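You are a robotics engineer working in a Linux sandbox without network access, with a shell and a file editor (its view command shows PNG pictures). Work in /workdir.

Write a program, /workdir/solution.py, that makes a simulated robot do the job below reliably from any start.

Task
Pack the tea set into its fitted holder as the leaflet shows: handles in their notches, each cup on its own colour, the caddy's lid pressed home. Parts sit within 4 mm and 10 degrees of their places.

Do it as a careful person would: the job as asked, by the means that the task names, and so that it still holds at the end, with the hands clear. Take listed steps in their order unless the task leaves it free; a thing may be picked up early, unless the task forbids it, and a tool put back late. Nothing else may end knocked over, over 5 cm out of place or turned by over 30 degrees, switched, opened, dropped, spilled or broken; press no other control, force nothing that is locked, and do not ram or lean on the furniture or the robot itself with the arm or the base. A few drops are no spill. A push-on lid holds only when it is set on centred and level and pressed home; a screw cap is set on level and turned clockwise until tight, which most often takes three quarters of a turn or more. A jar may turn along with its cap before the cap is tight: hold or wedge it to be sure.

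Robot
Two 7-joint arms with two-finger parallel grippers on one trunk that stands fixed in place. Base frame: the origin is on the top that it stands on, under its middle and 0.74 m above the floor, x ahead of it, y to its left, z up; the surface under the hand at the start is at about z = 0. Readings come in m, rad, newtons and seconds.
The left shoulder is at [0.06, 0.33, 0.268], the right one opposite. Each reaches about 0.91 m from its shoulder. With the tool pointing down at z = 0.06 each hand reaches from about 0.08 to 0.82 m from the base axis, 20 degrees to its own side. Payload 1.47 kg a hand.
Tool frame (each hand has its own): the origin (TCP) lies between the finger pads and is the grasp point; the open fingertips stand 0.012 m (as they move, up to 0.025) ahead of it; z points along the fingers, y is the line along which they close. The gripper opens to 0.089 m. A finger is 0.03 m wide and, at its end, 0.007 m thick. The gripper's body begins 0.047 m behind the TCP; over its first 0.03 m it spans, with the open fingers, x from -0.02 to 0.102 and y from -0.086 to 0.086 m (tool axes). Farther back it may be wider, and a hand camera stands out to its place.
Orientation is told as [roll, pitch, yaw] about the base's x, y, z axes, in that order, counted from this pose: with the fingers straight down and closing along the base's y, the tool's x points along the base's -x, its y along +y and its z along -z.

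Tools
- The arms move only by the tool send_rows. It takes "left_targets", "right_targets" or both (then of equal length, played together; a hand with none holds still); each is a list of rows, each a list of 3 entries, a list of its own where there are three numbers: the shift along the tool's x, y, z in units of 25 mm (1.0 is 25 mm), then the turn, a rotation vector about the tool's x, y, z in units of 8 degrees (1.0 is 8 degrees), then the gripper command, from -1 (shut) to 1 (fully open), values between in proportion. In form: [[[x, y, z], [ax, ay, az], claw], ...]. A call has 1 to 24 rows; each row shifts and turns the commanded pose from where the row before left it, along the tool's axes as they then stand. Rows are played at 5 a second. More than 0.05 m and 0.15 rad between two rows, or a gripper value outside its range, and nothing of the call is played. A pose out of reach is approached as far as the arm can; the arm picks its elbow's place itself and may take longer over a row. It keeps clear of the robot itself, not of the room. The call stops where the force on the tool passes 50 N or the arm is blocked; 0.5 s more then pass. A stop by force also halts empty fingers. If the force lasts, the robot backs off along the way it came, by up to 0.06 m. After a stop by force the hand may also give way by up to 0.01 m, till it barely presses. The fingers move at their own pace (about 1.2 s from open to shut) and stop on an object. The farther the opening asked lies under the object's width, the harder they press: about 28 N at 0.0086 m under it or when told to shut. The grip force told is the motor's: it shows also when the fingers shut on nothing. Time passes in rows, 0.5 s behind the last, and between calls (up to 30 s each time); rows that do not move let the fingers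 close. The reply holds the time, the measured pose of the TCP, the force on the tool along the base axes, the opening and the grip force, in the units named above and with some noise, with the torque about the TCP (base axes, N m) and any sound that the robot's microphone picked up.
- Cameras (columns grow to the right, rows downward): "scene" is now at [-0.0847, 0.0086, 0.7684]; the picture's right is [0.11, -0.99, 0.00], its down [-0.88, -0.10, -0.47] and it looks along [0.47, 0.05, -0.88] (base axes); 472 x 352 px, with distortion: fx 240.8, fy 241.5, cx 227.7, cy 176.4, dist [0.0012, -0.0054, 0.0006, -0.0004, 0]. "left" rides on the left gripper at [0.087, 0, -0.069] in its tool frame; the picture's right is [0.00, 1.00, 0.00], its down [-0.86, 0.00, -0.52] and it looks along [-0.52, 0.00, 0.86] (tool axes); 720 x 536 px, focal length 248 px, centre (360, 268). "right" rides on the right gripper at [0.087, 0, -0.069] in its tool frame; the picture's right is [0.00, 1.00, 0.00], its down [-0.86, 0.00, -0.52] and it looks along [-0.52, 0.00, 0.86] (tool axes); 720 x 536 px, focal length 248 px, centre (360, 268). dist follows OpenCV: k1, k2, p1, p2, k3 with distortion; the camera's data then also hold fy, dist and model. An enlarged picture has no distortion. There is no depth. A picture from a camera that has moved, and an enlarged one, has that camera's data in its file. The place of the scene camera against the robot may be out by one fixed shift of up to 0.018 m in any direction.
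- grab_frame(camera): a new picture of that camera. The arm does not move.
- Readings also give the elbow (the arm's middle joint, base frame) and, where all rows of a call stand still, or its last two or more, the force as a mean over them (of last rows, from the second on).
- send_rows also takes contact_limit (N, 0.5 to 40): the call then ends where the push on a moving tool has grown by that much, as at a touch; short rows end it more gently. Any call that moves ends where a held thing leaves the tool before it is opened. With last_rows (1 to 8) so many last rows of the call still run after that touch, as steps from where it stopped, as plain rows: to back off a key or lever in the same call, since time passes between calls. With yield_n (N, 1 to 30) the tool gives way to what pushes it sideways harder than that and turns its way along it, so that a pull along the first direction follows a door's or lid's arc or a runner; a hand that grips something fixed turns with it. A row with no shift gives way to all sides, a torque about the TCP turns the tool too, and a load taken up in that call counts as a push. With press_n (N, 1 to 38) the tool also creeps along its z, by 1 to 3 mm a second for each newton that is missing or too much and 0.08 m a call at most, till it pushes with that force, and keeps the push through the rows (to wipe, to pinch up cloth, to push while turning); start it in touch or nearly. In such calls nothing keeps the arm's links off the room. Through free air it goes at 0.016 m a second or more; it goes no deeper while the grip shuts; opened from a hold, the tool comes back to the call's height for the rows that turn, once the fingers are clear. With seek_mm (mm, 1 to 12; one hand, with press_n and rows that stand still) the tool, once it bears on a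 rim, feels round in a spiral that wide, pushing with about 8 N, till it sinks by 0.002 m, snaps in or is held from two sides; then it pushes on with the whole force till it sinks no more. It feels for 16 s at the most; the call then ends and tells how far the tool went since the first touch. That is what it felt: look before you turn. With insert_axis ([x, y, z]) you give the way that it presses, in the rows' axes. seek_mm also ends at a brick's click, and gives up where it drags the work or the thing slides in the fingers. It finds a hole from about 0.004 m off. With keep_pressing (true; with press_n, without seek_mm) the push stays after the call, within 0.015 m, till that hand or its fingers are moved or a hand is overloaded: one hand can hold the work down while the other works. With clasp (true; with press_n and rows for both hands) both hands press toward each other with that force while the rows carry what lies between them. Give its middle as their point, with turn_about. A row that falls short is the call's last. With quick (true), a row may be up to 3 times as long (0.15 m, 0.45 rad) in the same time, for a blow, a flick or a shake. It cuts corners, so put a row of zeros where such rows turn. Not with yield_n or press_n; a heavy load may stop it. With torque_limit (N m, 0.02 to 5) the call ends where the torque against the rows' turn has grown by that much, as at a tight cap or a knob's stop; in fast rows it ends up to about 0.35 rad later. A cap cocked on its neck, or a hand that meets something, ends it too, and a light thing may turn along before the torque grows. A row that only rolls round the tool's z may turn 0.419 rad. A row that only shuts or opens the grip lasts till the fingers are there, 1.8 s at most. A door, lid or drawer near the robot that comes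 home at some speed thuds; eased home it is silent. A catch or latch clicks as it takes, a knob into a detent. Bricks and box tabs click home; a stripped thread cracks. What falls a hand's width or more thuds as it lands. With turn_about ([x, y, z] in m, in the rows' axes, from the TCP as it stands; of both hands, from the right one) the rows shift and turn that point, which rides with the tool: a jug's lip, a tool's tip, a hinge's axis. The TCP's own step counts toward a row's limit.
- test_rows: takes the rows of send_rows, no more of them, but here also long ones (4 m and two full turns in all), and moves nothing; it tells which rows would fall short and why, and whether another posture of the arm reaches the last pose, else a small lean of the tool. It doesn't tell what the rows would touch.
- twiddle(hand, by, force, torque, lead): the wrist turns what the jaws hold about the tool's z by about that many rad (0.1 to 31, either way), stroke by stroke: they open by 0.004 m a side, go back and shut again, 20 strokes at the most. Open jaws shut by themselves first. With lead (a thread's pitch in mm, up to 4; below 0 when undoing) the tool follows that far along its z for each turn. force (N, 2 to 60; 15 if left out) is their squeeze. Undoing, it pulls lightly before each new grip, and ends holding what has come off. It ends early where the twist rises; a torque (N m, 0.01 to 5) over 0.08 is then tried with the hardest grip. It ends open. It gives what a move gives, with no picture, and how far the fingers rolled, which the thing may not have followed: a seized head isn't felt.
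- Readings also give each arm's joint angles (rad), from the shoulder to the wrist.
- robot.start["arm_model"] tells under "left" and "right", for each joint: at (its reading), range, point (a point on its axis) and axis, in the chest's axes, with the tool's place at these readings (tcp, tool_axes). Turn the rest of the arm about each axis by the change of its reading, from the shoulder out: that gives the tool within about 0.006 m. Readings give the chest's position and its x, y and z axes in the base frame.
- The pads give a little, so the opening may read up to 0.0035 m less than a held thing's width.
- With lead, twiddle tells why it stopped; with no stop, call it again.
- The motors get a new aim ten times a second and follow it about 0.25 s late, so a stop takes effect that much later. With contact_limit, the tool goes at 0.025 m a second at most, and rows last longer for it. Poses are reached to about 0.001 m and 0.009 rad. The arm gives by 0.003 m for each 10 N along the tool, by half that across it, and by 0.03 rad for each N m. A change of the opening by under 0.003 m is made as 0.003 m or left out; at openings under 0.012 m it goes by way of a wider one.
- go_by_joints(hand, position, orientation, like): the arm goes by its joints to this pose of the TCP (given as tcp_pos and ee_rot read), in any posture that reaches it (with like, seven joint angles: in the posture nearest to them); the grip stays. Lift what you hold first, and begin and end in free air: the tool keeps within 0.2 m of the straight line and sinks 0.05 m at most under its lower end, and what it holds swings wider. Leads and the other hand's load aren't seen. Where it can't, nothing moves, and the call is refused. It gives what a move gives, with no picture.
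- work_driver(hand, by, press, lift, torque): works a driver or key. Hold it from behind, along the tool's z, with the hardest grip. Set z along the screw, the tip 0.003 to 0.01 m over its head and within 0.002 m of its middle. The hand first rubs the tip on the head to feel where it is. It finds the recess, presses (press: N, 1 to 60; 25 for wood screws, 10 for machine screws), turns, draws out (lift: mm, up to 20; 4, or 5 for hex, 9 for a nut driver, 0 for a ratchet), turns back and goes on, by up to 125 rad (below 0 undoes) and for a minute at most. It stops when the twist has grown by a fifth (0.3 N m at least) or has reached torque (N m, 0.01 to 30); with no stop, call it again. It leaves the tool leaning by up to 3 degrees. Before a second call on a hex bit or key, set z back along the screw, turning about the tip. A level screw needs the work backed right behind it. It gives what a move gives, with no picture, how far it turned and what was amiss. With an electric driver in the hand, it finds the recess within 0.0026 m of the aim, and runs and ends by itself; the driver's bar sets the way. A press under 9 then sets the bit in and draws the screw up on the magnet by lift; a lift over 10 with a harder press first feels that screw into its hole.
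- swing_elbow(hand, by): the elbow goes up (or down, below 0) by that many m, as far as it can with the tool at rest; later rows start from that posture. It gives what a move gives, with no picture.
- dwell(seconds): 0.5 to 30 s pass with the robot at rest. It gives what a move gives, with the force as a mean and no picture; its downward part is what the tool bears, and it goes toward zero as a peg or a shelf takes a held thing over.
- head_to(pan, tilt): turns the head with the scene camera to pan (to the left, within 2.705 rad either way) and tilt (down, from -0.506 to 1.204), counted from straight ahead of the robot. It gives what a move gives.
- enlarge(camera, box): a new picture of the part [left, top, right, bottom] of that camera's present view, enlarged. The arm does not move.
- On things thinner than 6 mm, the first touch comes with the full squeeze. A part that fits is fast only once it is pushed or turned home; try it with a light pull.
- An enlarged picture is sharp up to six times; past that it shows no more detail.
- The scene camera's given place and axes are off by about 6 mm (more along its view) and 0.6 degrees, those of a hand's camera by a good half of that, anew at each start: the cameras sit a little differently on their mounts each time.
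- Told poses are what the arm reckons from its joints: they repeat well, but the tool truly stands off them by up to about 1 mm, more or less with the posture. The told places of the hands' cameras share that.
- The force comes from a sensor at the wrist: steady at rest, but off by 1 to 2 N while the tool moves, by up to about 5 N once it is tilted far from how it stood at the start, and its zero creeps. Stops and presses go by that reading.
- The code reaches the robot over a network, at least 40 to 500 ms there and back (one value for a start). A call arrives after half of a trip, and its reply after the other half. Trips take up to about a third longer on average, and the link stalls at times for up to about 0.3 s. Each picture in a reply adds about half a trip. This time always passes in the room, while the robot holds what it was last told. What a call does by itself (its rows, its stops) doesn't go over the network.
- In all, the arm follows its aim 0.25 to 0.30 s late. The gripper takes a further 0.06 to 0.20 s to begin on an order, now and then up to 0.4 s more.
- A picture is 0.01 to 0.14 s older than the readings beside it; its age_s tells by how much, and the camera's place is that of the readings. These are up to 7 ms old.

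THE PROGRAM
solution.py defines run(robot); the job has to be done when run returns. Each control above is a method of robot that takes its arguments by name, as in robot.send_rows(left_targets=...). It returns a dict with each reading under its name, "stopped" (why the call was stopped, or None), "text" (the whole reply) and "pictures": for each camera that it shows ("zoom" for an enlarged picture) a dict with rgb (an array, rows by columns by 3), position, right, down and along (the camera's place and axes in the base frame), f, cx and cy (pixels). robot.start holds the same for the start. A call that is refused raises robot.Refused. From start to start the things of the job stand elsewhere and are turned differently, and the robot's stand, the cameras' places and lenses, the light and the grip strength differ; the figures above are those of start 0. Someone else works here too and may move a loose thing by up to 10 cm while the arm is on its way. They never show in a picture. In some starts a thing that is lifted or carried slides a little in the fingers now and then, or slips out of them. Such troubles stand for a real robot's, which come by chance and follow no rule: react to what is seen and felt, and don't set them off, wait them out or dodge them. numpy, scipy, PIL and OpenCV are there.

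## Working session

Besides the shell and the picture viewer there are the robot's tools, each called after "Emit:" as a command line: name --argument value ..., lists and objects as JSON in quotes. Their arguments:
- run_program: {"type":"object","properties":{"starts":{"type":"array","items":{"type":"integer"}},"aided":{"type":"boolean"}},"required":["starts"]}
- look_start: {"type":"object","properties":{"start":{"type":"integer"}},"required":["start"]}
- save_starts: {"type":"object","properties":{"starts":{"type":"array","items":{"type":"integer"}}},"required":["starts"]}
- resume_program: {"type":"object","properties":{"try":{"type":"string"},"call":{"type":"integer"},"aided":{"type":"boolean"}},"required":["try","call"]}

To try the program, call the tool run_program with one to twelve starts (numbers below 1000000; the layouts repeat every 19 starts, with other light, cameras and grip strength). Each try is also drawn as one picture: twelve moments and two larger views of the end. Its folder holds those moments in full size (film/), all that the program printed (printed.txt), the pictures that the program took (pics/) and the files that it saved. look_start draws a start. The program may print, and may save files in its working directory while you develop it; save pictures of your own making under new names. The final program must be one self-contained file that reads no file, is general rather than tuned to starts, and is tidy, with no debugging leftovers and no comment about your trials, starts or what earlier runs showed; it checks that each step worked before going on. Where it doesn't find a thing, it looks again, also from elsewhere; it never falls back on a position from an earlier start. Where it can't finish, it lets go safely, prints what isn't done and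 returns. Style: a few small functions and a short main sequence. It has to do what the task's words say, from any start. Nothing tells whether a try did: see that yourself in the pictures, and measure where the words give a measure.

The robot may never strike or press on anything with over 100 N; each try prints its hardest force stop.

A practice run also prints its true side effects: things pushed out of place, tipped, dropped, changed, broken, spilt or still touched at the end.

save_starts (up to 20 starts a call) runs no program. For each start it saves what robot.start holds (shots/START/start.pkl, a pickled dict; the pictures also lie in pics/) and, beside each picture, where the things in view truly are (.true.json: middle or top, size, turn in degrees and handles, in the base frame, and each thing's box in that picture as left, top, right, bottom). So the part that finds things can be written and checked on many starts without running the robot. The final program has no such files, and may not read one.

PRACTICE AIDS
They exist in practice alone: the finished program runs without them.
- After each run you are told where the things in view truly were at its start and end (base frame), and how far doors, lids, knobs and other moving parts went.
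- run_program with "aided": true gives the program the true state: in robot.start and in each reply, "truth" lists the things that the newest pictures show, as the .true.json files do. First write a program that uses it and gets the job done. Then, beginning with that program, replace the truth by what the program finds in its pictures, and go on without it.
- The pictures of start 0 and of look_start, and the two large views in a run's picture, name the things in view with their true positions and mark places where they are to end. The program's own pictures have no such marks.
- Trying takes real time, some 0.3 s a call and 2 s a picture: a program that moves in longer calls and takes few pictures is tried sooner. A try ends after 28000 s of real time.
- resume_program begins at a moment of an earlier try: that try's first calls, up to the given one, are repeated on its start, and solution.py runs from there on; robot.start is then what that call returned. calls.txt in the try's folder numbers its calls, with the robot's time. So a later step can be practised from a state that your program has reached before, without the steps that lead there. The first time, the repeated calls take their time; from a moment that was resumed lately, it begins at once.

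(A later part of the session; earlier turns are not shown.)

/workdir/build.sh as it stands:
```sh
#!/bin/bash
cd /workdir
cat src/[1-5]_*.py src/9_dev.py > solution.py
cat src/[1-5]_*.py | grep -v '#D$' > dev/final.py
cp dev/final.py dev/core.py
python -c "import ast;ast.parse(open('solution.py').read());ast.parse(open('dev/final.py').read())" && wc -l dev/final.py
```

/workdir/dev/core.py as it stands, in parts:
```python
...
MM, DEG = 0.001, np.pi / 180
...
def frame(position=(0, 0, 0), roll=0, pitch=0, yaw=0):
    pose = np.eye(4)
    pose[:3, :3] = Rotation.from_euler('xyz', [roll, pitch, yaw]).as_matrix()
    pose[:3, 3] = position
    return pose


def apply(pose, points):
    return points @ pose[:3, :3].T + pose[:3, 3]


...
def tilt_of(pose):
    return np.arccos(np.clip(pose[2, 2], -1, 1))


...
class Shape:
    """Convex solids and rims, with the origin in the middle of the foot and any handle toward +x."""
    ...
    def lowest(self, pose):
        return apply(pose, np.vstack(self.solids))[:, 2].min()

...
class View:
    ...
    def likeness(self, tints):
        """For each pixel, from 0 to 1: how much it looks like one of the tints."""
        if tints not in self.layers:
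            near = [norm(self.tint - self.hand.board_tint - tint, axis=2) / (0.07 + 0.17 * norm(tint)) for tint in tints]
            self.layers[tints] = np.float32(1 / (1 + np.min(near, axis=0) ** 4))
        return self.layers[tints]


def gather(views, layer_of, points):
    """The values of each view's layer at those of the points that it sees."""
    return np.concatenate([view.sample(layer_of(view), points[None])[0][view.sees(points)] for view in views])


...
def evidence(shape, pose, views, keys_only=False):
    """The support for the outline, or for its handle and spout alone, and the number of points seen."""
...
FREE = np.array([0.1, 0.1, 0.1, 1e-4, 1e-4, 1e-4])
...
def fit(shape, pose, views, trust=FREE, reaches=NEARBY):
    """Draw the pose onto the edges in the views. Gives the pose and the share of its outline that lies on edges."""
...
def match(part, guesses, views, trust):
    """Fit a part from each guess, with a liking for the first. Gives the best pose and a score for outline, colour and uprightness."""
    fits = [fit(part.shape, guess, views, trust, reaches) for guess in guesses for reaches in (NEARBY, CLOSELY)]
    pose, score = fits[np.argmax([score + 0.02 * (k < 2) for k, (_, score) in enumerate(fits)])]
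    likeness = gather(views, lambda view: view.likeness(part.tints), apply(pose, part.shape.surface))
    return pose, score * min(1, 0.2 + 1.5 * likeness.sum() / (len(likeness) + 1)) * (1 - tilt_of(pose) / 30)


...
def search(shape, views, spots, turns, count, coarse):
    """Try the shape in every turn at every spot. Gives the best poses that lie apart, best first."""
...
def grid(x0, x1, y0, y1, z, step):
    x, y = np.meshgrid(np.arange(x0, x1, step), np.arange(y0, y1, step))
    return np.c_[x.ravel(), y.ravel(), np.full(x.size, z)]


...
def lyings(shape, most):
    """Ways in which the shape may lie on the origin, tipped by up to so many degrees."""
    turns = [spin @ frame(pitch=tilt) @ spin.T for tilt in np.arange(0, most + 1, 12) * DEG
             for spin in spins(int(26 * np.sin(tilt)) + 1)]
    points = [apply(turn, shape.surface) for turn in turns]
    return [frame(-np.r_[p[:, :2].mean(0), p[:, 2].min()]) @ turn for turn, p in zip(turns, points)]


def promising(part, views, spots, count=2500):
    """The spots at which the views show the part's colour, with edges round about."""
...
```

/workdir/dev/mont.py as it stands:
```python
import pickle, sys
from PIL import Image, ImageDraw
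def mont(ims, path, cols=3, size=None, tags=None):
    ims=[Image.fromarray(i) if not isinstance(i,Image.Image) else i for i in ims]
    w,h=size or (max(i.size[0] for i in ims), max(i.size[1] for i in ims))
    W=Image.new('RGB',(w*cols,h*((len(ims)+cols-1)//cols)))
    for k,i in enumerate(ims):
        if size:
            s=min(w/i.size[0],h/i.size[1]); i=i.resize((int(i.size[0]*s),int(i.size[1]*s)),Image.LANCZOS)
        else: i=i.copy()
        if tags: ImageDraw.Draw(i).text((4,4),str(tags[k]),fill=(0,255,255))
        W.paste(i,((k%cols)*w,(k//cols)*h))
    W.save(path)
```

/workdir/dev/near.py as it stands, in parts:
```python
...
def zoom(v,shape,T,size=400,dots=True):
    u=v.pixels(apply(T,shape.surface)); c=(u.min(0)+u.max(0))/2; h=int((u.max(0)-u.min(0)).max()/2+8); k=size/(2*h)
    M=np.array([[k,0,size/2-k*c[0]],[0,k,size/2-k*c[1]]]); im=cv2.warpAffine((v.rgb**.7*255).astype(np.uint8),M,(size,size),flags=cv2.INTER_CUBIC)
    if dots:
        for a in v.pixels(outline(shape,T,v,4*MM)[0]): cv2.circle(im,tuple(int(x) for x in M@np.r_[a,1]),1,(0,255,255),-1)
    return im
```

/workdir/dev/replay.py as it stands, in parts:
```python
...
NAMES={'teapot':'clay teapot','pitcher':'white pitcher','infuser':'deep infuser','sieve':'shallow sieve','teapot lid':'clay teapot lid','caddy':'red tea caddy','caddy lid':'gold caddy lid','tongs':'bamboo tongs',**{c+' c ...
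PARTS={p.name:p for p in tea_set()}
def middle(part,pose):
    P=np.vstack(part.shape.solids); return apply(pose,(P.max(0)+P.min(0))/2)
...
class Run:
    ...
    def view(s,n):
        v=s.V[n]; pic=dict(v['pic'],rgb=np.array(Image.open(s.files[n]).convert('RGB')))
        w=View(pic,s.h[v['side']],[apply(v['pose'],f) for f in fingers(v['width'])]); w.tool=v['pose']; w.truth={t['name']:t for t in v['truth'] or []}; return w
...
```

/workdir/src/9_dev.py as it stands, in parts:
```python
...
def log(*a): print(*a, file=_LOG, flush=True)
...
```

View /workdir/view/a.png

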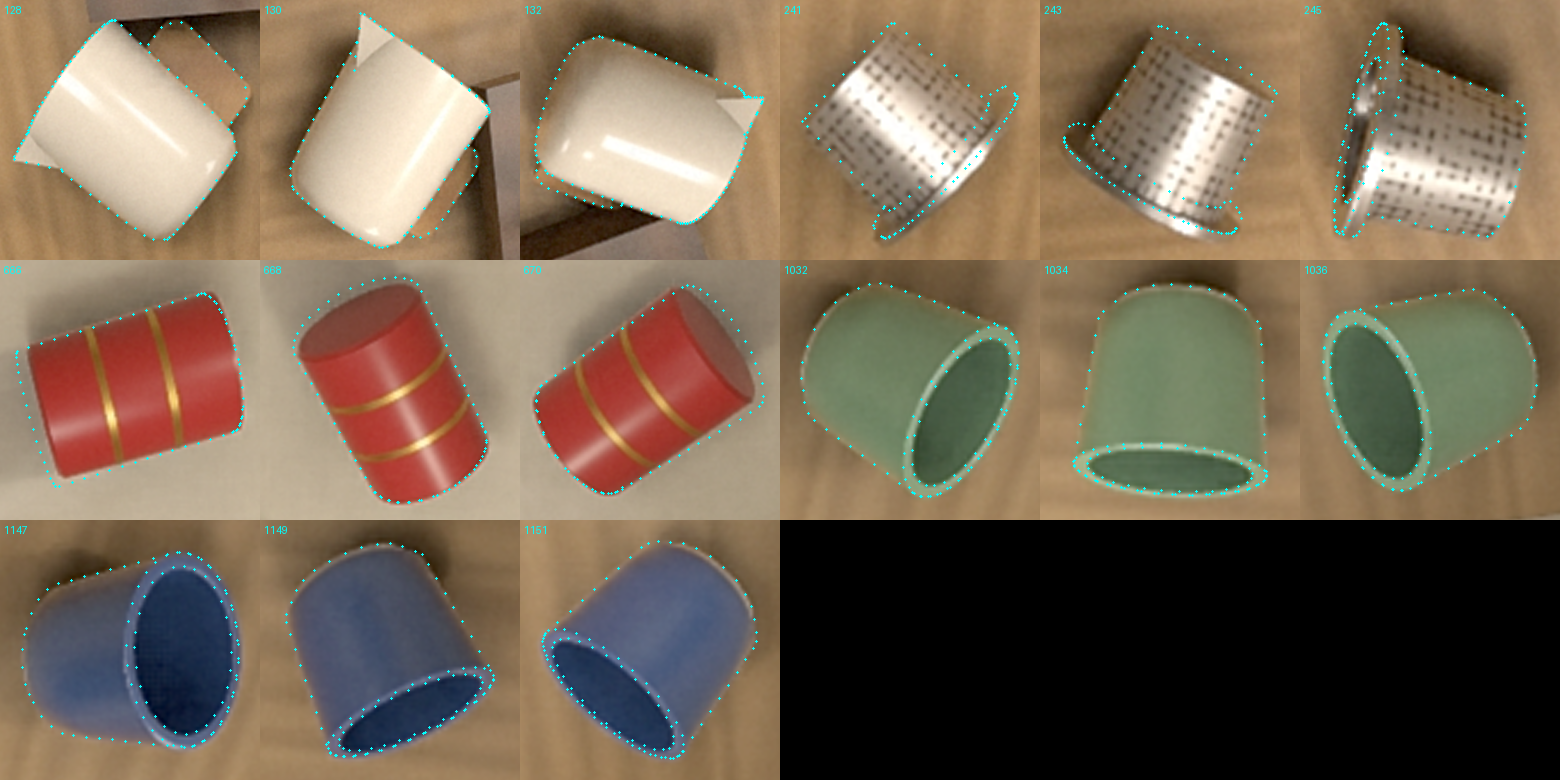

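```bash
cd /workdir && grep -n "stopped in" runs/017_start38/log.txt | grep -v "changed by as much" | cut -c1-420 | head; cat > /tmp/q.py <<'EOF'
import sys; sys.path.insert(0,'dev')
from t_lying import *
R=Run('017_start38')
for name,ns in (('infuser',[241,243,245]),('caddy',[666,668,670]),('pitcher',[128,130,132])):
    p=PARTS[name]; vs=[R.view(n) for n in ns]; t=vs[0].truth[NAMES[name]]; x,y,z=t['centre']
    spots=promising(p,vs,grid(x-.13,x+.17,y-.17,y+.13,3*MM,2.5*MM)); body=Shape(p.shape.solids[:1],p.shape.rims) if name=='pitcher' else p.shape
    for g in search(body,vs,spots,lyings(body,180),4,1):
        f,q=fit(body,g,vs); f2,q2=match(p,[f],vs,FREE)
        print(name,'guess',np.round((middle(p,g)-t['centre'])/MM,1),'%.0f'%(tilt_of(g)/DEG),'free',np.round((middle(p,f)-t['centre'])/MM,1),'%.0f low %.1f q %.2f'%(tilt_of(f)/DEG,p.shape.lowest(f)/MM,q),'again',np.round((middle(p,f2)-t['centre'])/MM,1),'%.0f low %.1f %.2f'%(tilt_of(f2)/DEG,p.shape.lowest(f2)/MM,q2))
EOF
python /tmp/q.py
```

```text
infuser guess [-124.6  122.7    3.7] 156 free [-123.2  121.6    8. ] 159 low 8.2 q 0.45 again [-122.8  121.1    9.2] 162 low 10.1 0.41
infuser guess [-107.   111.     7.6] 132 free [-110.   113.5    4.7] 132 low 0.1 q 0.35 again [-112.3  115.8    3.7] 136 low -0.6 0.39
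infuser guess [ 0.  -1.9  0.4] 84 free [-0.5 -0.9 -3.1] 81 low 0.3 q 0.27 again [-1.4 -0.4 -5.2] 77 low -0.4 0.25
infuser guess [ 149.2 -150.     0.9] 60 free [ 149.9 -150.7    1. ] 61 low 3.2 q 0.34 again [ 150.2 -151.2    0.7] 61 low 2.9 0.30
caddy guess [110.1  77.5  16.8] 144 free [109.5  74.9  18.6] 144 low 4.7 q 0.41 again [109.2  70.2  26.7] 143 low 12.9 0.39
caddy guess [115.1 102.4  13.9] 60 free [114.8 102.7  14.9] 61 low 4.3 q 0.39 again [114.6 102.4  15.8] 62 low 5.4 0.18
caddy guess [ 4.9 -5.  10.3] 108 free [ 2.8 -1.4  5.7] 100 low 1.6 q 0.53 again [-0.4  0.1  0.5] 89 low 0.3 0.33
caddy guess [97.5 87.5 13.9] 120 free [97.7 86.8 14.2] 119 low 3.5 q 0.37 again [97.3 86.8 13.1] 115 low 3.5 0.20
pitcher guess [168.7 -56.7  14. ] 120 free [168.1 -58.4  13.5] 124 low -4.6 q 0.56 again [167.3 -59.2  12.7] 126 low -5.5 0.40
pitcher guess [ 170.7 -113.9    4. ] 84 free [ 171.7 -114.7    1.1] 81 low -0.9 q 0.46 again [ 172.2 -116.6   -0.8] 80 low -3.2 0.45
pitcher guess [ 3.5  5.8 -1.6] 96 free [ 4.5  5.6 -1.6] 91 low -3.1 q 0.64 again [ 4.4  5.4 -1.8] 90 low -4.7 0.57
pitcher guess [ 142.2 -126.9   11.1] 108 free [ 144.  -128.7    8.5] 108 low -7.0 q 0.37 again [ 144.3 -129.     7.9] 108 low -7.6 0.35
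```

```bash
cd /workdir && python - <<'EOF'
import re
for i,l in enumerate(open('runs/017_start38/log.txt')):
    m=re.search(r' w [\d.]+ \[(.*?)\]',l)
    if m:
        f=[float(x) for x in m[1].split()]
        if sum(x*x for x in f)>8**2 or ('stopped' in l and 'as much as' not in l): print(i,l[:330])
EOF
cat > /tmp/q.py <<'EOF'
import sys; sys.path.insert(0,'dev')
from t_lying import *
R=Run('017_start38'); ims=[]
for name,ns in (('infuser',[241,243,245]),('caddy',[666,668,670])):
    p=PARTS[name]; vs=[R.view(n) for n in ns]; t=vs[0].truth[NAMES[name]]; c=np.array(t['centre'])
    best=None
    for a in np.arange(0,360,3)*DEG:
        T=frame(yaw=a)@frame(pitch=t['tilt']*DEG); T=frame(c-middle(p,T))@T; e=evidence(p.shape,T,vs); 
        if best is None or e[0]/e[1]>best[0]: best=(e[0]/e[1],T)
    T=best[1]; print(name,best[0],p.shape.lowest(T))
    for v in vs:
        tt=gather([v],lambda v:v.tint-v.hand.board_tint,apply(T,p.shape.surface)); print(np.round(np.percentile(tt,[20,50,80],axis=0),2).tolist(), gather([v],lambda v:v.likeness(p.tints),apply(T,p.shape.surface)).mean())
    ims+=[zoom(v,p.shape,T,400) for v in vs]
mont(ims,'view/a.png',3)
EOF
python /tmp/q.py
```

```text
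infuser 0.2996581141560222 0.004700738857641523
[[-0.25, -0.04, 0.08], [-0.17, -0.03, 0.2], [-0.06, -0.02, 0.29]] 0.55959916
[[-0.24, -0.04, 0.01], [-0.15, -0.03, 0.18], [-0.01, -0.0, 0.27]] 0.5354128
[[-0.22, -0.04, 0.05], [-0.14, -0.03, 0.16], [-0.04, -0.01, 0.26]] 0.52837086
caddy 0.7109138373422313 0.0002999999999999982
[[0.11, -0.43, -0.25], [0.42, -0.29, -0.13], [0.66, -0.14, 0.05]] 0.16688013
[[0.14, -0.4, -0.24], [0.37, -0.24, -0.11], [0.62, -0.13, 0.02]] 0.21750666
[[0.12, -0.42, -0.25], [0.39, -0.25, -0.12], [0.64, -0.13, 0.04]] 0.20145638
```

View /workdir/view/a.png

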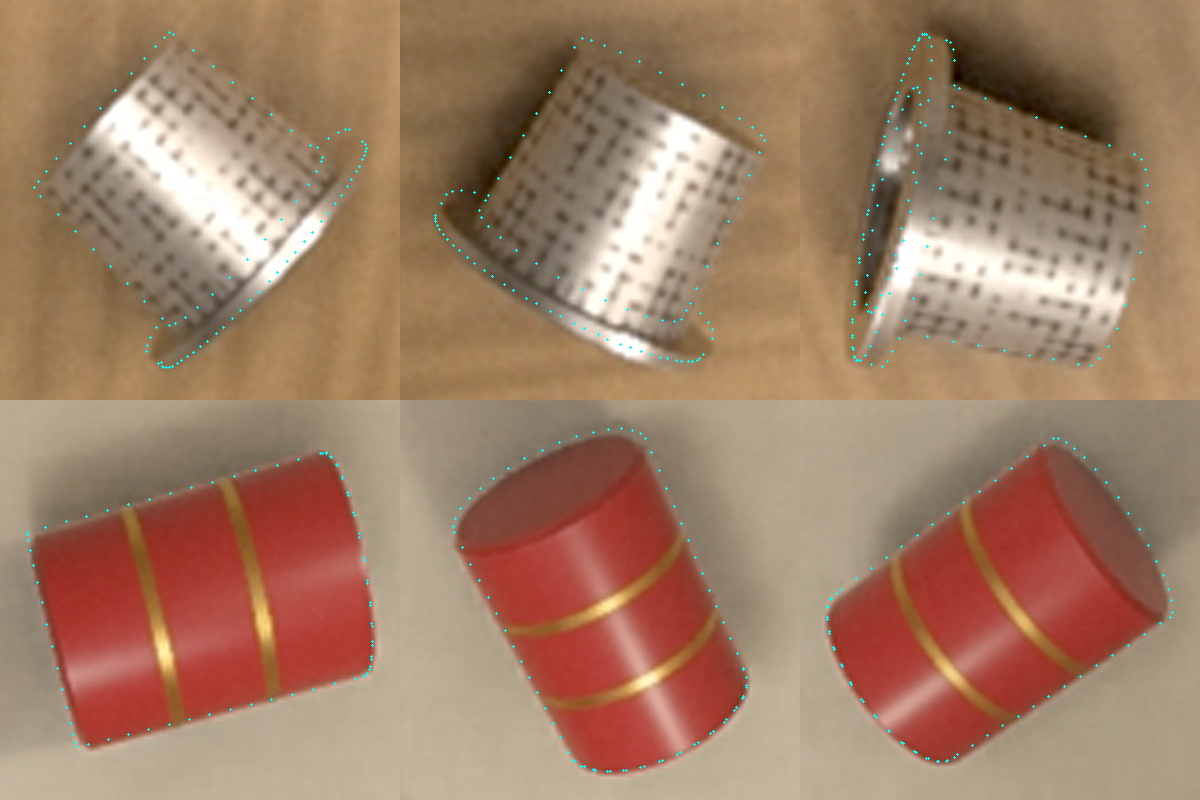

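```bash
cd /workdir && tail -3 runs/017_start38/printed.txt; grep -v "send_rows$\|enlarge$\|test_rows$\|go_by_joints$" runs/017_start38/calls.txt | head; grep -n "stopped in" runs/017_start38/log.txt | cut -c1-160 | head -30; grep "unwound" runs/017_start38/log.txt | awk '{print $2,$3,$4,$5,$NF}' | tr -d '[' | awk '{printf "%s %d %d %d %s\n",$1,$2/5,$3/5,$4/5,$5}' | sort | uniq -c; grep -n -A2 "^close infuser" runs/017_start38/log.txt | sed -n 9,16p | cut -c1-260
```

```text
blue cup: it has to be stood up first
yellow cup: toppled on purpose
Not packed: infuser, teapot lid, caddy, caddy lid
135:   rows left 6 {'contact_limit': 5} [368.7 111.5 60.8 | -0.4 -0.9 104.9] off [0.7 -0.9 -3.9 | 0.0 -0.3 0.1] w 55.1 [ 0.3 -0.1  0. ] stopped in row 6 (left h
197:   rows left 8 {'contact_limit': 5} [335.7 310.6 31.6 | 0.2 59.9 114.3] off [9.2 -0.3 -4.8 | -0.0 -0.1 0.0] w 50.2 [ 0.1 -0.1 -0.1] stopped in row 8 (left h
290:   rows left 6 {'contact_limit': 5} [368.8 7.5 70.5 | -0.2 0.5 120.2] off [1.2 -0.4 -3.8 | 0.2 0.2 0.2] w 52.1 [-0.2 -0.2  0. ] stopped in row 6 (left hand)
1345:   rows right 6 {'contact_limit': 5} [294.3 125.8 66.7 | -0.5 0.4 -150.8] off [0.2 0.2 -3.3 | -0.0 0.2 0.3] w 39.9 [-2.6 -2.1  2.7] stopped in row 6 (right
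1411:   rows right 9 {'contact_limit': 5} [439.9 -320.5 59.7 | -0.1 0.1 -178.9] off [-0.1 -0.0 -10.5 | 0.1 0.0 0.0] w 38.9 [-3.2 -2.   2.8] stopped in row 8 (ri
1502:   rows right 6 {'contact_limit': 5} [293.7 62.2 66.1 | 1.0 0.3 -90.7] off [-0.4 -0.2 -3.8 | -0.1 -0.0 0.0] w 40.3 [-3.4 -2.   2.1] stopped in row 6 (right
1566:   rows right 9 {'contact_limit': 5} [440.2 -320.1 59.7 | 0.1 -0.2 -178.7] off [0.1 -0.3 -10.1 | 0.0 0.0 0.0] w 38.9 [-3.6 -1.7  2.5] stopped in row 8 (rig
1659:   rows right 6 {'contact_limit': 5} [295.0 -2.4 73.7 | 0.2 0.3 -134.9] off [0.6 0.8 -10.8 | 0.1 0.2 -0.2] w 39.6 [-3.6 -2.1  1.7] stopped in row 5 (right 
1668:   rows right 6 {'contact_limit': 5} [294.6 -2.0 65.8 | -0.4 -0.7 -135.3] off [0.1 -0.1 -2.9 | 0.1 -0.0 0.2] w 39.6 [-3.7 -1.8  2.5] stopped in row 6 (righ
1738:   rows right 6 {'contact_limit': 5} [294.1 -65.3 65.8 | 0.4 0.1 -119.7] off [0.0 -0.2 -3.3 | -0.2 -0.1 -0.3] w 39.3 [-3.5 -1.9  3. ] stopped in row 6 (rig
1765:   rows right 4 {'contact_limit': 5} [247.5 29.7 62.3 | -1.1 0.4 -89.1] off [-0.3 0.3 -3.7 | 0.0 0.1 -0.2] w 12.9 [-3.2 -2.7  3.2] stopped in row 4 (right 
      3 left 63 95 65 False
      4 left 63 95 66 False
      3 left 63 96 65 False
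      6 left 63 96 66 False
      3 left 64 95 65 False
      3 left 64 95 66 False
      4 left 64 96 65 False
      9 left 64 96 66 False
      1 left 90 64 12 True
      8 right 63 -95 65 False
      4 right 63 -95 66 False
      4 right 63 -96 65 False
      7 right 63 -96 66 False
      3 right 64 -95 65 False
      3 right 64 -95 66 False
      5 right 64 -96 65 False
      1 right 64 -96 66 False
      1 right 64 -96 66 True
415:close infuser [509.1 141.8 27.1 | 1.7 -84.8 -0.1] moved [0.0 -0.0 -0.3 | -1.5 0.2 -0.0] 0.34
416-   rows left 2 {} [514.9 142.1 86.5 | -0.4 24.7 -178.4] off [-0.1 -0.3 0.6 | 0.2 -0.1 -0.0] w 60.4 [ 0.1 -0.3 -0.2] None 752.0 stops so far: 1, the hardest at 62 N
417-   rows left 12 {'contact_limit': 5} [514.3 141.8 42.0 | 0.1 24.8 -178.2] off [-0.4 0.1 -0.1 | -0.1 0.0 -0.2] w 60.4 [ 0.  -0.3  0. ] None 755.0 stops so far: 1, the hardest at 62 N
--
489:close infuser [542.9 70.0 23.4 | 23.6 -77.6 -24.2] moved [1.1 0.3 2.1 | 0.0 -5.1 0.0] 0.49
490-   rows left 2 {} [500.9 65.0 89.4 | -5.5 33.5 175.6] off [0.3 0.0 0.4 | -0.4 0.1 0.1] w 60.7 [ 0.6 -0.4 -0.9] None 906.9 stops so far: 1, the hardest at 62 N
491-   rows left 12 {'contact_limit': 5} [500.9 69.2 44.8 | -6.1 33.3 175.8] off [0.4 -0.3 0.2 | 0.3 -0.2 -0.1] w 60.7 [ 0.3 -0.5 -0.5] None 909.9 stops so far: 1, the hardest at 62 N
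--
```

```bash
cd /workdir && ./build.sh && wc -l src/*.py solution.py dev/final.py && cat src/1_geometry.py src/2_shapes.py
```

```text
1022 dev/final.py
    69 src/1_geometry.py
   130 src/2_shapes.py
   294 src/3_vision.py
   155 src/4_hand.py
   392 src/5_job.py
    26 src/9_dev.py
  1066 solution.py
  1022 dev/final.py
  3154 total
"""Pack the tea set into its fitted holder.

The hand cameras find the things by matching their outlines to the edges in the pictures. Each part is then
gripped where fingers and arm have room, measured again in the hand and lowered into its seat, in the leaflet's
order. Lengths are in metres, except in the tables of shapes, which are in millimetres.
"""
from contextlib import suppress
from copy import copy
from dataclasses import dataclass
from functools import cached_property
from itertools import cycle

import cv2
import numpy as np
from numpy.linalg import inv, norm
from scipy.ndimage import maximum_filter1d
from scipy.optimize import linear_sum_assignment
from scipy.spatial import ConvexHull
from scipy.spatial.transform import Rotation

MM, DEG = 0.001, np.pi / 180
TABLE_TOP, BOARD_TOP, HOLDER_TOP = 0, 6 * MM, 34 * MM


# ---------------------------------------------------------------- poses

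def frame(position=(0, 0, 0), roll=0, pitch=0, yaw=0):
    pose = np.eye(4)
    pose[:3, :3] = Rotation.from_euler('xyz', [roll, pitch, yaw]).as_matrix()
    pose[:3, 3] = position
    return pose


def apply(pose, points):
    return points @ pose[:3, :3].T + pose[:3, 3]


def raised(pose, height):
    return frame((0, 0, height)) @ pose


def nudged(pose, step, pivot=(0, 0, 0)):
    """The pose shifted by step[:3] and turned by the rotation vector step[3:] about a point of its own."""
    moved = np.eye(4)
    moved[:3, :3] = Rotation.from_rotvec(step[3:]).as_matrix() @ pose[:3, :3]
    moved[:3, 3] = apply(pose, pivot) + step[:3] - moved[:3, :3] @ pivot
    return moved


def turn_of(pose):
    return Rotation.from_matrix(pose[:3, :3]).as_rotvec()


def tilt_of(pose):
    return np.arccos(np.clip(pose[2, 2], -1, 1))


def apart(a, b):
    return norm(a[:3, 3] - b[:3, 3])


def unit(vectors):
    return vectors / norm(vectors, axis=-1, keepdims=True)


def circle(count):
    return np.arange(count) * 2 * np.pi / count


# ---------------------------------------------------------------- shapes

def ring(radius, z, x=0, y=0, count=48):
    return np.c_[x + radius * np.cos(circle(count)), y + radius * np.sin(circle(count)), np.full(count, z)] * MM


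def lathe(*profile):
    return np.vstack([ring(radius, z) for radius, z in profile])


def polygon(corners, z):
    return np.array([(x, y, z) for x, y in corners]) * MM


def rectangle(x0, x1, y0, y1, z):
    return polygon([(x0, y0), (x1, y0), (x1, y1), (x0, y1)], z)


def block(x0, x1, y0, y1, z0, z1):
    return np.vstack([rectangle(x0, x1, y0, y1, z0), rectangle(x0, x1, y0, y1, z1)])


def tube(*knots):
    ball = np.vstack([ring(np.cos(b), np.sin(b), count=12) for b in np.linspace(-1.3, 1.3, 7)])
    balls = [ball * radius + np.array([x, 0, z]) * MM for x, z, radius in knots]
    return [np.vstack(pair) for pair in zip(balls, balls[1:])]


@dataclass(eq=False)
class Shape:
    """Convex solids and rims, with the origin in the middle of the foot and any handle toward +x."""
    solids: list
    rims: list
    round_to: float = np.inf    # the radius within which it looks the same however it is turned

    @property
    def keyed(self):
        return self.round_to < np.inf

    def beyond_round(self, pose, points):
        return norm(apply(inv(pose), points)[:, :2], axis=1) > self.round_to * MM

    def lowest(self, pose):
        return apply(pose, np.vstack(self.solids))[:, 2].min()

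    @cached_property
    def faces(self):
        return [np.unique(ConvexHull(solid).equations.round(6), axis=0) for solid in self.solids]

    @cached_property
    def surface(self):
        points = []
        for solid in self.solids:
            for a, b, c in solid[ConvexHull(solid).simplices]:
                count = int(max(norm(b - a), norm(c - b), norm(a - c)) / (4 * MM)) + 1
                u, v = np.array(np.triu_indices(count + 1))[..., None] / count
                points.append(u * a + (v - u) * b + (1 - v) * c)
        points = np.vstack(points)
        return points[np.unique(np.round(points / (3 * MM)), axis=0, return_index=True)[1]]


POT_WELL, PITCHER_WELL, CADDY_WELL = (47.9, 81.4), (47.9, -22), (47.9, -103)
CUP_WELLS = [(-26, y) for y in (96, 32, -32, -96)]
HOLDER = Shape([block(-95, 95, -140, 140, -28, 0)],
               [rectangle(-95, 95, -140, 140, 0), rectangle(-83, -64, -66.9, 66.9, 0), ring(29.7, 0, *POT_WELL),
                ring(27.9, 0, *PITCHER_WELL), ring(22.8, 0, *CADDY_WELL), *(ring(20.5, 0, *well) for well in CUP_WELLS)], 0)
LEAFLET = Shape([apply(frame(pitch=-62 * DEG), block(0, 298, -210, 210, 0, 2))], [], 0)
TEAPOT = Shape([lathe((23.6, 0), (27.4, 4), (28.4, 12), (28.6, 24), (28.4, 36), (25.9, 46), (24, 51)),
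                *tube((-30, 24.2, 5.5), (-38.8, 31, 5.3), (-44.3, 43, 4.2)),
                *tube(*[(x, z, 3.36) for x, z in [(27, 40.5), (41.2, 42.3), (46.4, 38.9), (48.2, 33), (48.2, 20),
                                                  (45.7, 13), (40, 10.1), (27, 9.4)]])],
               [ring(20, 51.6)], 30)
PITCHER = Shape([lathe((21.2, 0), (25.2, 5), (26.2, 25), (26.1, 58)),
                 np.vstack([block(24, 43.5, -3.3, 3.3, 13, 41), block(24, 38, -3.3, 3.3, 7.5, 46.2)]),
                 np.array([(-24, 8.8, 58), (-24, -8.8, 58), (-34.1, 0, 58), (-25, 0, 42)]) * MM],
                [ring(26.1, 58), ring(23, 58), polygon([(-24.5, 8.4), (-34.1, 0), (-24.5, -8.4)], 58)], 27)
INFUSER = Shape([lathe((24.1, 31.6), (24.1, 34.9)), lathe((16.4, 0), (18.3, 31))], [ring(24.1, 34.9), ring(16.7, 34.5)])
SIEVE = Shape([lathe((27.7, 13.7), (27.7, 16.7)), lathe((18, 0), (20, 13))], [ring(27.7, 16.7), ring(19.2, 16.4)])
POT_LID = Shape([lathe((23, 7.2), (23, 9.3)), lathe((6.8, 14), (7.8, 24.9), (5.1, 28)), lathe((14, 0), (15, 7.2))],
                [ring(23, 9.3), ring(7.8, 24.9), ring(5.1, 28)])
CADDY = Shape([lathe((20.7, 0), (20.7, 56))], [ring(20.7, 56), ring(19.9, 56)])
CADDY_LID = Shape([lathe((23.8, 0), (23.7, 14), (23.1, 15.2))], [ring(23.7, 14), ring(23.1, 15.2)])
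CUP = Shape([lathe((14.1, 0), (17.6, 3.8), (20.5, 35.8))], [ring(20.5, 35.8), ring(17.7, 35.8)])
TONG_ARMS = [[(-65, 0), (-65, 3.8 * s), (65, 7.9 * s), (65, 6.1 * s), (-40.6, 0)] for s in (1, -1)]
TONGS = Shape([np.vstack([polygon(arm, 0), polygon(arm, 14.4)]) for arm in TONG_ARMS],
              [polygon(arm, 14.4) for arm in TONG_ARMS], 0)

# Tints: the logarithms of red, green and blue, less their mean and less the board's tint.
CLAY = ((0.25, -0.12, -0.13), (0.1, -0.12, 0.02))
RED_AND_TEA = ((0.55, -0.22, -0.33), (-0.19, 0.04, 0.14))
STEEL, WHITE = ((-0.2, -0.04, 0.24),), ((-0.19, -0.02, 0.21),)
GOLD, BAMBOO = ((0.23, 0.19, -0.42),), ((0.05, 0.04, -0.09),)
CUP_TINTS = {'white': WHITE, 'green': ((-0.36, 0.13, 0.23),), 'blue': ((-0.42, -0.1, 0.52), (-0.8, -0.09, 0.89)),
             'yellow': ((0.21, 0.16, -0.38), (0.5, 0.38, -0.88))}


@dataclass(eq=False)
class Part:
    name: str
    shape: Shape
    tints: tuple
    width: float            # between the finger pads
    height: float           # of the grip over the foot
    depth: float            # of the fingertips past the grip
    sunk: float             # of the foot under the top of what it sits in
    gap: float = 0          # over the seat at release, where the fingertips would meet the seat's rim
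    well: tuple = (0, 0)    # the seat's place on the holder
    base: 'Part' = None     # the part that it sits in, if not the holder
    pose: np.ndarray = None
    packed: bool = False

    @property
    def toppled(self):
        return tilt_of(self.pose) > 30 * DEG


def tea_set():
    """The parts, in the leaflet's order."""
    teapot = Part('teapot', TEAPOT, CLAY, 57, 30, 10, 14, well=POT_WELL)
    pitcher = Part('pitcher', PITCHER, WHITE, 52.4, 42, 14, 14, well=PITCHER_WELL)
    infuser = Part('infuser', INFUSER, STEEL, 48.2, 33.2, 4.5, 31.6, gap=3, base=teapot)
    sieve = Part('sieve', SIEVE, STEEL, 55.4, 15.2, 4.5, 13.7, gap=2, base=pitcher)
    pot_lid = Part('teapot lid', POT_LID, CLAY, 15.8, 24.5, 7, 7, base=infuser)
    caddy = Part('caddy', CADDY, RED_AND_TEA, 41.4, 44, 14, 14, well=CADDY_WELL)
    caddy_lid = Part('caddy lid', CADDY_LID, GOLD, 47.4, 11.5, 5, 9.5, base=caddy)
    cups = [Part(colour + ' cup', CUP, tints, 40.6, 34, 12, 14) for colour, tints in CUP_TINTS.items()]
    tongs = Part('tongs', TONGS, BAMBOO, 12.6, 12.5, 4.5, 5.5, well=(-73.5, 0))
    return [teapot, pitcher, infuser, sieve, pot_lid, caddy, caddy_lid, *cups, tongs]
```

```bash
cd /workdir && cat src/3_vision.py
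```

```text
# ---------------------------------------------------------------- seeing

def camera_pose(picture):
    pose = frame(picture['position'])
    pose[:3, :3] = Rotation.from_matrix(np.c_[picture['right'], picture['down'], picture['along']]).as_matrix()
    return pose


class View:
    """A hand camera's picture. Blinds are solids that hide what lies behind them."""

    def __init__(self, picture, hand, blinds=()):
        self.hand = hand
        self.told = camera_pose(picture)
        focal = picture['f']
        self.lens = np.array([[focal, 0, picture['cx'] - 0.5, 0], [0, focal, picture['cy'] - 0.5, 0], [0, 0, 1, 0]])
        self.rgb = np.asarray(picture['rgb'], np.float32) / 255
        self.image = cv2.GaussianBlur(np.sqrt(self.rgb), (0, 0), 0.8)
        self.clear = np.pad(np.ones(np.array(self.rgb.shape[:2]) - 8, np.float32), 4)
        self.floor, self.layers = -1, {}
        self.hide(blinds)

    @property
    def camera(self):
        return self.told @ self.hand.mount

    def hide(self, blinds):
        for solid in blinds:
            if apply(inv(self.camera), solid)[:, 2].min() > 0.005:
                hull = cv2.convexHull(self.pixels(solid)).astype(np.int32)
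                cv2.fillConvexPoly(self.clear, hull, 0)
                cv2.polylines(self.clear, [hull], True, 0, 5)

    def without(self, blinds=(), floor=-1):
        """The same view with more hidden: what lies behind the blinds or lower than the floor."""
        view = copy(self)
        view.clear, view.floor, view.layers = self.clear.copy(), floor, {}
        view.hide(blinds)
        return view

    def pixels(self, points):
        flat = np.asarray(points, np.float32).reshape(-1, 1, 3)
        return cv2.perspectiveTransform(flat, self.lens @ inv(self.camera)).reshape(*points.shape[:-1], 2)

    def sample(self, layer, points):
        """The layer's values at a two-dimensional array of points; zero outside the picture."""
        return cv2.remap(layer, self.pixels(points), None, cv2.INTER_LINEAR)

    def sees(self, points):
        return (self.sample(self.clear, points[None])[0] > 0.99) & (points[:, 2] > self.floor)

    def grain(self, blur):
        """For each pixel: how clearly an edge runs there, as cosine and sine of twice its angle, and if it is seen."""
        if blur not in self.layers:
            dx, dy = (cv2.Sobel(self.image, cv2.CV_32F, *order) / 4 for order in ((1, 0), (0, 1)))
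            xx, yy, xy = (dx * dx).sum(2), (dy * dy).sum(2), (dx * dy).sum(2)
            grain = cv2.GaussianBlur(np.dstack([yy - xx, -2 * xy]) / (xx + yy + 0.04 ** 2)[..., None], (0, 0), blur)
            self.layers[blur] = np.dstack([grain, np.ones_like(xx)]) * self.clear[..., None]
        return self.layers[blur]

    @cached_property
    def tint(self):
        logs = np.log(cv2.GaussianBlur(self.rgb, (0, 0), 1.5) + 0.02)
        return logs - logs.mean(2, keepdims=True)

    def likeness(self, tints):
        """For each pixel, from 0 to 1: how much it looks like one of the tints."""
        if tints not in self.layers:
            near = [norm(self.tint - self.hand.board_tint - tint, axis=2) / (0.07 + 0.17 * norm(tint)) for tint in tints]
            self.layers[tints] = np.float32(1 / (1 + np.min(near, axis=0) ** 4))
        return self.layers[tints]


def gather(views, layer_of, points):
    """The values of each view's layer at those of the points that it sees."""
    return np.concatenate([view.sample(layer_of(view), points[None])[0][view.sees(points)] for view in views])


def along(loop, step):
    """Evenly spaced points on a closed line, and its direction at them."""
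    sides = np.roll(loop, -1, 0) - loop
    ends = np.r_[0, np.cumsum(norm(sides, axis=1))]
    places = np.arange(step / 2, ends[-1], step)
    side = np.searchsorted(ends, places) - 1
    directions = sides[side] / np.diff(ends)[side, None]
    return loop[side] + directions * (places - ends[side])[:, None], directions


def outline(shape, pose, view, step=2 * MM):
    """Points and directions of the edges that the shape shows in the view: its rims and its silhouettes."""
    loops = [solid[cv2.convexHull(view.pixels(apply(pose, solid)), returnPoints=False)[:, 0]] for solid in shape.solids]
    points, directions = (np.vstack(column) for column in zip(*(along(loop, step) for loop in shape.rims + loops)))
    eye, shown = apply(inv(pose), view.camera[:3, 3]), np.ones(len(points), bool)
    for loop, faces in zip(loops, shape.faces):
        front = faces[faces[:, :3] @ eye + faces[:, 3] > 0]
        sides = np.cross(loop - eye, np.roll(loop, -1, 0) - eye)
        shown &= (points @ front[:, :3].T + front[:, 3] > -0.6 * MM).any(1) | ((points - eye) @ sides.T < 0).any(1)
    return apply(pose, points[shown]), directions[shown] @ pose[:3, :3].T


def support(view, points, directions, shifts, blur=1.2):
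    """For each shift of an outline: how well its points lie on edges that run its way, and how many are seen."""
    run = view.pixels(points + MM * directions) - view.pixels(points)
    angle = 2 * np.arctan2(run[:, 1], run[:, 0])
    shifted = np.tile(np.float32(shifts), len(points)) + np.float32(points).ravel()
    grain = view.sample(view.grain(blur), shifted.reshape(len(shifts), -1, 3))
    return grain[..., 0] @ np.cos(angle) + grain[..., 1] @ np.sin(angle), grain[..., 2].sum(1)


def evidence(shape, pose, views, keys_only=False):
    """The support for the outline, or for its handle and spout alone, and the number of points seen."""
    total = np.zeros(2)
    for view in views:
        points, directions = outline(shape, pose, view)
        seen = view.sees(points) & (shape.beyond_round(pose, points) if keys_only else True)
        if seen.any():
            total += np.ravel(support(view, points[seen], directions[seen], np.zeros((1, 3))))
    return total


def edge_offsets(shape, pose, view, reach):
    """The outline's visible points, their normals, how far along these an edge lies, and how sure that is."""
    points, directions = outline(shape, pose, view)
    seen = view.sees(points)
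    points, directions = points[seen], directions[seen]
    normals = unit(np.cross(points - view.camera[:3, 3], directions))
    if not seen.any():
        return points, normals, np.zeros(0), np.zeros(0)
    step = apart(pose, view.camera) / view.lens[0, 0] / 2
    reach = max(reach, 2 * step)
    count = int(3 * reach / step) + 3
    places = np.arange(-count, count + 1) * step
    across = points[:, None] + places[:, None] * normals[:, None]
    profile = sum(view.sample(view.image, across + shift * MM * directions[:, None]) for shift in (-0.6, 0, 0.6)) / 3
    slope = norm(profile[:, 2:] - profile[:, :-2], axis=2)
    before, here, after = slope[:, :-2], slope[:, 1:-1], slope[:, 2:]
    peak = (here > after) & (here >= before)
    offsets = places[2:-2] + peak * step * (after - before) / np.maximum(4 * here - 2 * after - 2 * before, 1e-9)
    weights = peak * here ** 2 / (here ** 2 + 0.025 ** 2) * np.exp(-0.5 * (offsets / reach) ** 2)
    total = weights.sum(1)
    return points, normals, (weights * offsets).sum(1) / (total + 1e-9), total / (total + 0.15)


def least_step(rows, trust, gone):
    """The step that best meets the rows of slopes, offsets and weights, where trust holds back what has gone so far."""
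    slopes, offsets, weights = map(np.concatenate, zip(*rows))
    return np.linalg.solve(slopes.T @ (slopes * weights[:, None]) + np.diag(trust), slopes.T @ (weights * offsets) - trust * gone)


# How much a fit trusts the pose that it starts from: in x, y, z, and in the turns about them.
FREE = np.array([0.1, 0.1, 0.1, 1e-4, 1e-4, 1e-4])
STANDING = np.array([0.1, 0.1, 100, 1e-4, 1e-4, 1e-4])
HELD = np.array([5, 5, 5, 1e-3, 1e-3, 1e-3])
UPRIGHT = np.array([0.1, 0.1, 0.1, 1e9, 1e9, 1e-4])
LEVEL = np.array([0.1, 0.1, 1e9, 1e9, 1e9, 1e-4])
MOUNT = np.array([0.3, 0.3, 0.3, 0.1, 0.1, 0.1])
REACHES = np.array([4, 4, 3, 2.5, 2, 1.5, 1.5, 1, 1, 0.7, 0.5, 0.4, 0.4]) * MM
WIDELY, NEARBY, CLOSELY = REACHES, REACHES[3:], REACHES[7:]


def fit(shape, pose, views, trust=FREE, reaches=NEARBY):
    """Draw the pose onto the edges in the views. Gives the pose and the share of its outline that lies on edges."""
    gone = np.zeros(6)
    for reach in reaches:
        rows = []
        for view in views:
            points, normals, offsets, weights = edge_offsets(shape, pose, view, reach)
            levers, axis = np.cross(points - pose[:3, 3], normals), pose[:3, 2]
            levers -= np.outer(levers @ axis * ~shape.beyond_round(pose, points), axis)
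            rows.append((np.c_[normals, levers], offsets, weights))
        step = least_step(rows, trust, gone)
        pose, gone = nudged(pose, step), gone + step
    hits, seen = evidence(shape, pose, views)
    return pose, hits / (seen + 10)


def by_score(found):
    return found[1]


def match(part, guesses, views, trust):
    """Fit a part from each guess, with a liking for the first. Gives the best pose and a score for outline, colour and uprightness."""
    fits = [fit(part.shape, guess, views, trust, reaches) for guess in guesses for reaches in (NEARBY, CLOSELY)]
    pose, score = fits[np.argmax([score + 0.02 * (k < 2) for k, (_, score) in enumerate(fits)])]
    likeness = gather(views, lambda view: view.likeness(part.tints), apply(pose, part.shape.surface))
    return pose, score * min(1, 0.2 + 1.5 * likeness.sum() / (len(likeness) + 1)) * (1 - tilt_of(pose) / 30)


def settled(shape, pose):
    """The pose set down on the table, the board or the holder, if it is that near one of them."""
    drop = min(np.subtract((TABLE_TOP, BOARD_TOP, HOLDER_TOP), shape.lowest(pose)), key=abs)
    return raised(pose, drop) if abs(drop) < 4 * MM else pose


def match_resting(part, pose, views):
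    """Match a part that rests on something near the pose, upright by preference."""
    top = (0, 0, part.height * MM)
    tips = [np.cross(pose[:3, 2], (0, 0, 1))] * int(tilt_of(pose) < 20 * DEG) + [np.zeros(3)]
    pose, _ = match(part, [settled(part.shape, nudged(pose, np.r_[0, 0, 0, tip], top)) for tip in tips], views, STANDING)
    return match(part, [settled(part.shape, pose)], views, STANDING)


def match_held(part, pose, view, tool):
    """Match a part that was gripped in the pose, and may have slid or swung between the fingers since."""
    middle = part.shape.surface.mean(0)
    swings = [frame(-apply(pose, middle)) @ nudged(pose, np.r_[0, 0, 0, angle * tool[:3, 1]], middle)
              for angle in np.arange(-88, 89, 8) * DEG]
    spots = apply(pose, middle) + grid(-0.024, 0.025, -0.01, 0.035, 0, 2 * MM)[:, [0, 2, 1]] @ tool[:3, :3].T
    slid = [raised(pose, -slide * MM) for slide in (3, 6, 9)]
    return match(part, [pose, *slid, *search(part.shape, [view], spots, swings, 2, 1)], [view], HELD)


def search(shape, views, spots, turns, count, coarse):
    """Try the shape in every turn at every spot. Gives the best poses that lie apart, best first."""
    hits, seen = tally = np.zeros((2, len(turns), len(spots)))
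    tiles = np.unique(np.round(spots[:, :2] / 0.16), axis=0, return_inverse=True)[1].ravel()
    for tile in (np.flatnonzero(tiles == number) for number in range(tiles.max() + 1)):
        middle = spots[tile].mean(0)
        for view in (view for view in views if shape is LEAFLET or view.sees(spots[tile]).any()):
            for k, turn in enumerate(turns):
                lines = outline(shape, frame(middle) @ turn, view, 7 * MM * coarse)
                tally[:, k, tile] += support(view, *lines, spots[tile] - middle, 1.2 * coarse)
    score = hits / (seen + 0.1 * seen.max() + 1)
    turn, score, poses = score.argmax(0), score.max(0), []
    while len(poses) < count and score.max() > -1:
        best = score.argmax()
        poses.append(frame(spots[best]) @ turns[turn[best]])
        score[norm(spots - spots[best], axis=1) < 15 * MM] = -1
    return poses


def grid(x0, x1, y0, y1, z, step):
    x, y = np.meshgrid(np.arange(x0, x1, step), np.arange(y0, y1, step))
    return np.c_[x.ravel(), y.ravel(), np.full(x.size, z)]


def spins(count):
    return [frame(yaw=angle) for angle in circle(count)]


def lyings(shape, most):
    """Ways in which the shape may lie on the origin, tipped by up to so many degrees."""
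    turns = [spin @ frame(pitch=tilt) @ spin.T for tilt in np.arange(0, most + 1, 12) * DEG
             for spin in spins(int(26 * np.sin(tilt)) + 1)]
    points = [apply(turn, shape.surface) for turn in turns]
    return [frame(-np.r_[p[:, :2].mean(0), p[:, 2].min()]) @ turn for turn, p in zip(turns, points)]


def promising(part, views, spots, count=2500):
    """The spots at which the views show the part's colour, with edges round about."""
    middles = np.array_split(spots + (0, 0, part.shape.surface[:, 2].mean()), len(spots) // 30000 + 1)
    total = np.zeros((len(spots), 2))
    for view in views:
        edges = cv2.GaussianBlur(norm(view.grain(1.2)[..., :2], axis=2), (0, 0), 14)
        layer = np.dstack([edges * cv2.GaussianBlur(view.likeness(part.tints), (0, 0), 5) * view.clear, view.clear])
        total += np.vstack([view.sample(layer, points[None])[0] for points in middles])
    return spots[np.argsort(-total[:, 0] / (total[:, 1] + 0.3))[:count]]


def turned(shape, pose, views):
    """The pose turned about its own axis so that handle and spout lie best on edges."""
    return max((pose @ spin for spin in spins(90)), key=lambda trial: evidence(shape, trial, views, True) @ (1, -0.1))


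def sightings(part, views, spots, most_tilt):
    """Poses in which the part may stand at the spots, each with its score."""
    shape, spots = part.shape, promising(part, views, spots)
    body = Shape(shape.solids[:1], shape.rims) if shape in (TEAPOT, PITCHER) else shape
    turns, coarse = (spins(90), 1.5) if shape is TONGS else (lyings(body, most_tilt), 1)
    poses = [fit(body, pose, views)[0] for pose in search(body, views, spots, turns, 4, coarse)]
    return [match_resting(part, pose if body is shape else turned(shape, pose, views), views) for pose in poses]


def find_rigid(shape, views, spots, turns, trust):
    """The best pose of a large thing, and its score."""
    return max((fit(shape, pose, views, trust, WIDELY) for pose in search(shape, views, spots, turns, 3, 2.5)), key=by_score)


def calibrate(hand, holder, views):
    """Fit the holder's pose and the small error of the camera's mount to views of one hand. Gives the holder's pose."""
    error = np.r_[hand.mount[:3, 3], turn_of(hand.mount)]
    for reach in np.repeat(NEARBY, 2):
        rows = []
        for view in views:
            points, normals, offsets, weights = edge_offsets(HOLDER, holder, view, reach)
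            axes, eye = view.camera[:3, :3], view.camera[:3, 3]
            rows.append((np.c_[normals, np.cross(points - holder[:3, 3], normals),
                               -normals @ axes, -np.cross(points - eye, normals) @ axes], offsets, weights))
        step = least_step(rows, np.r_[LEVEL, MOUNT], np.r_[np.zeros(6), error])
        holder, error = nudged(holder, step[:6]), error + step[6:]
        hand.mount = nudged(np.eye(4), error)
    return holder
```

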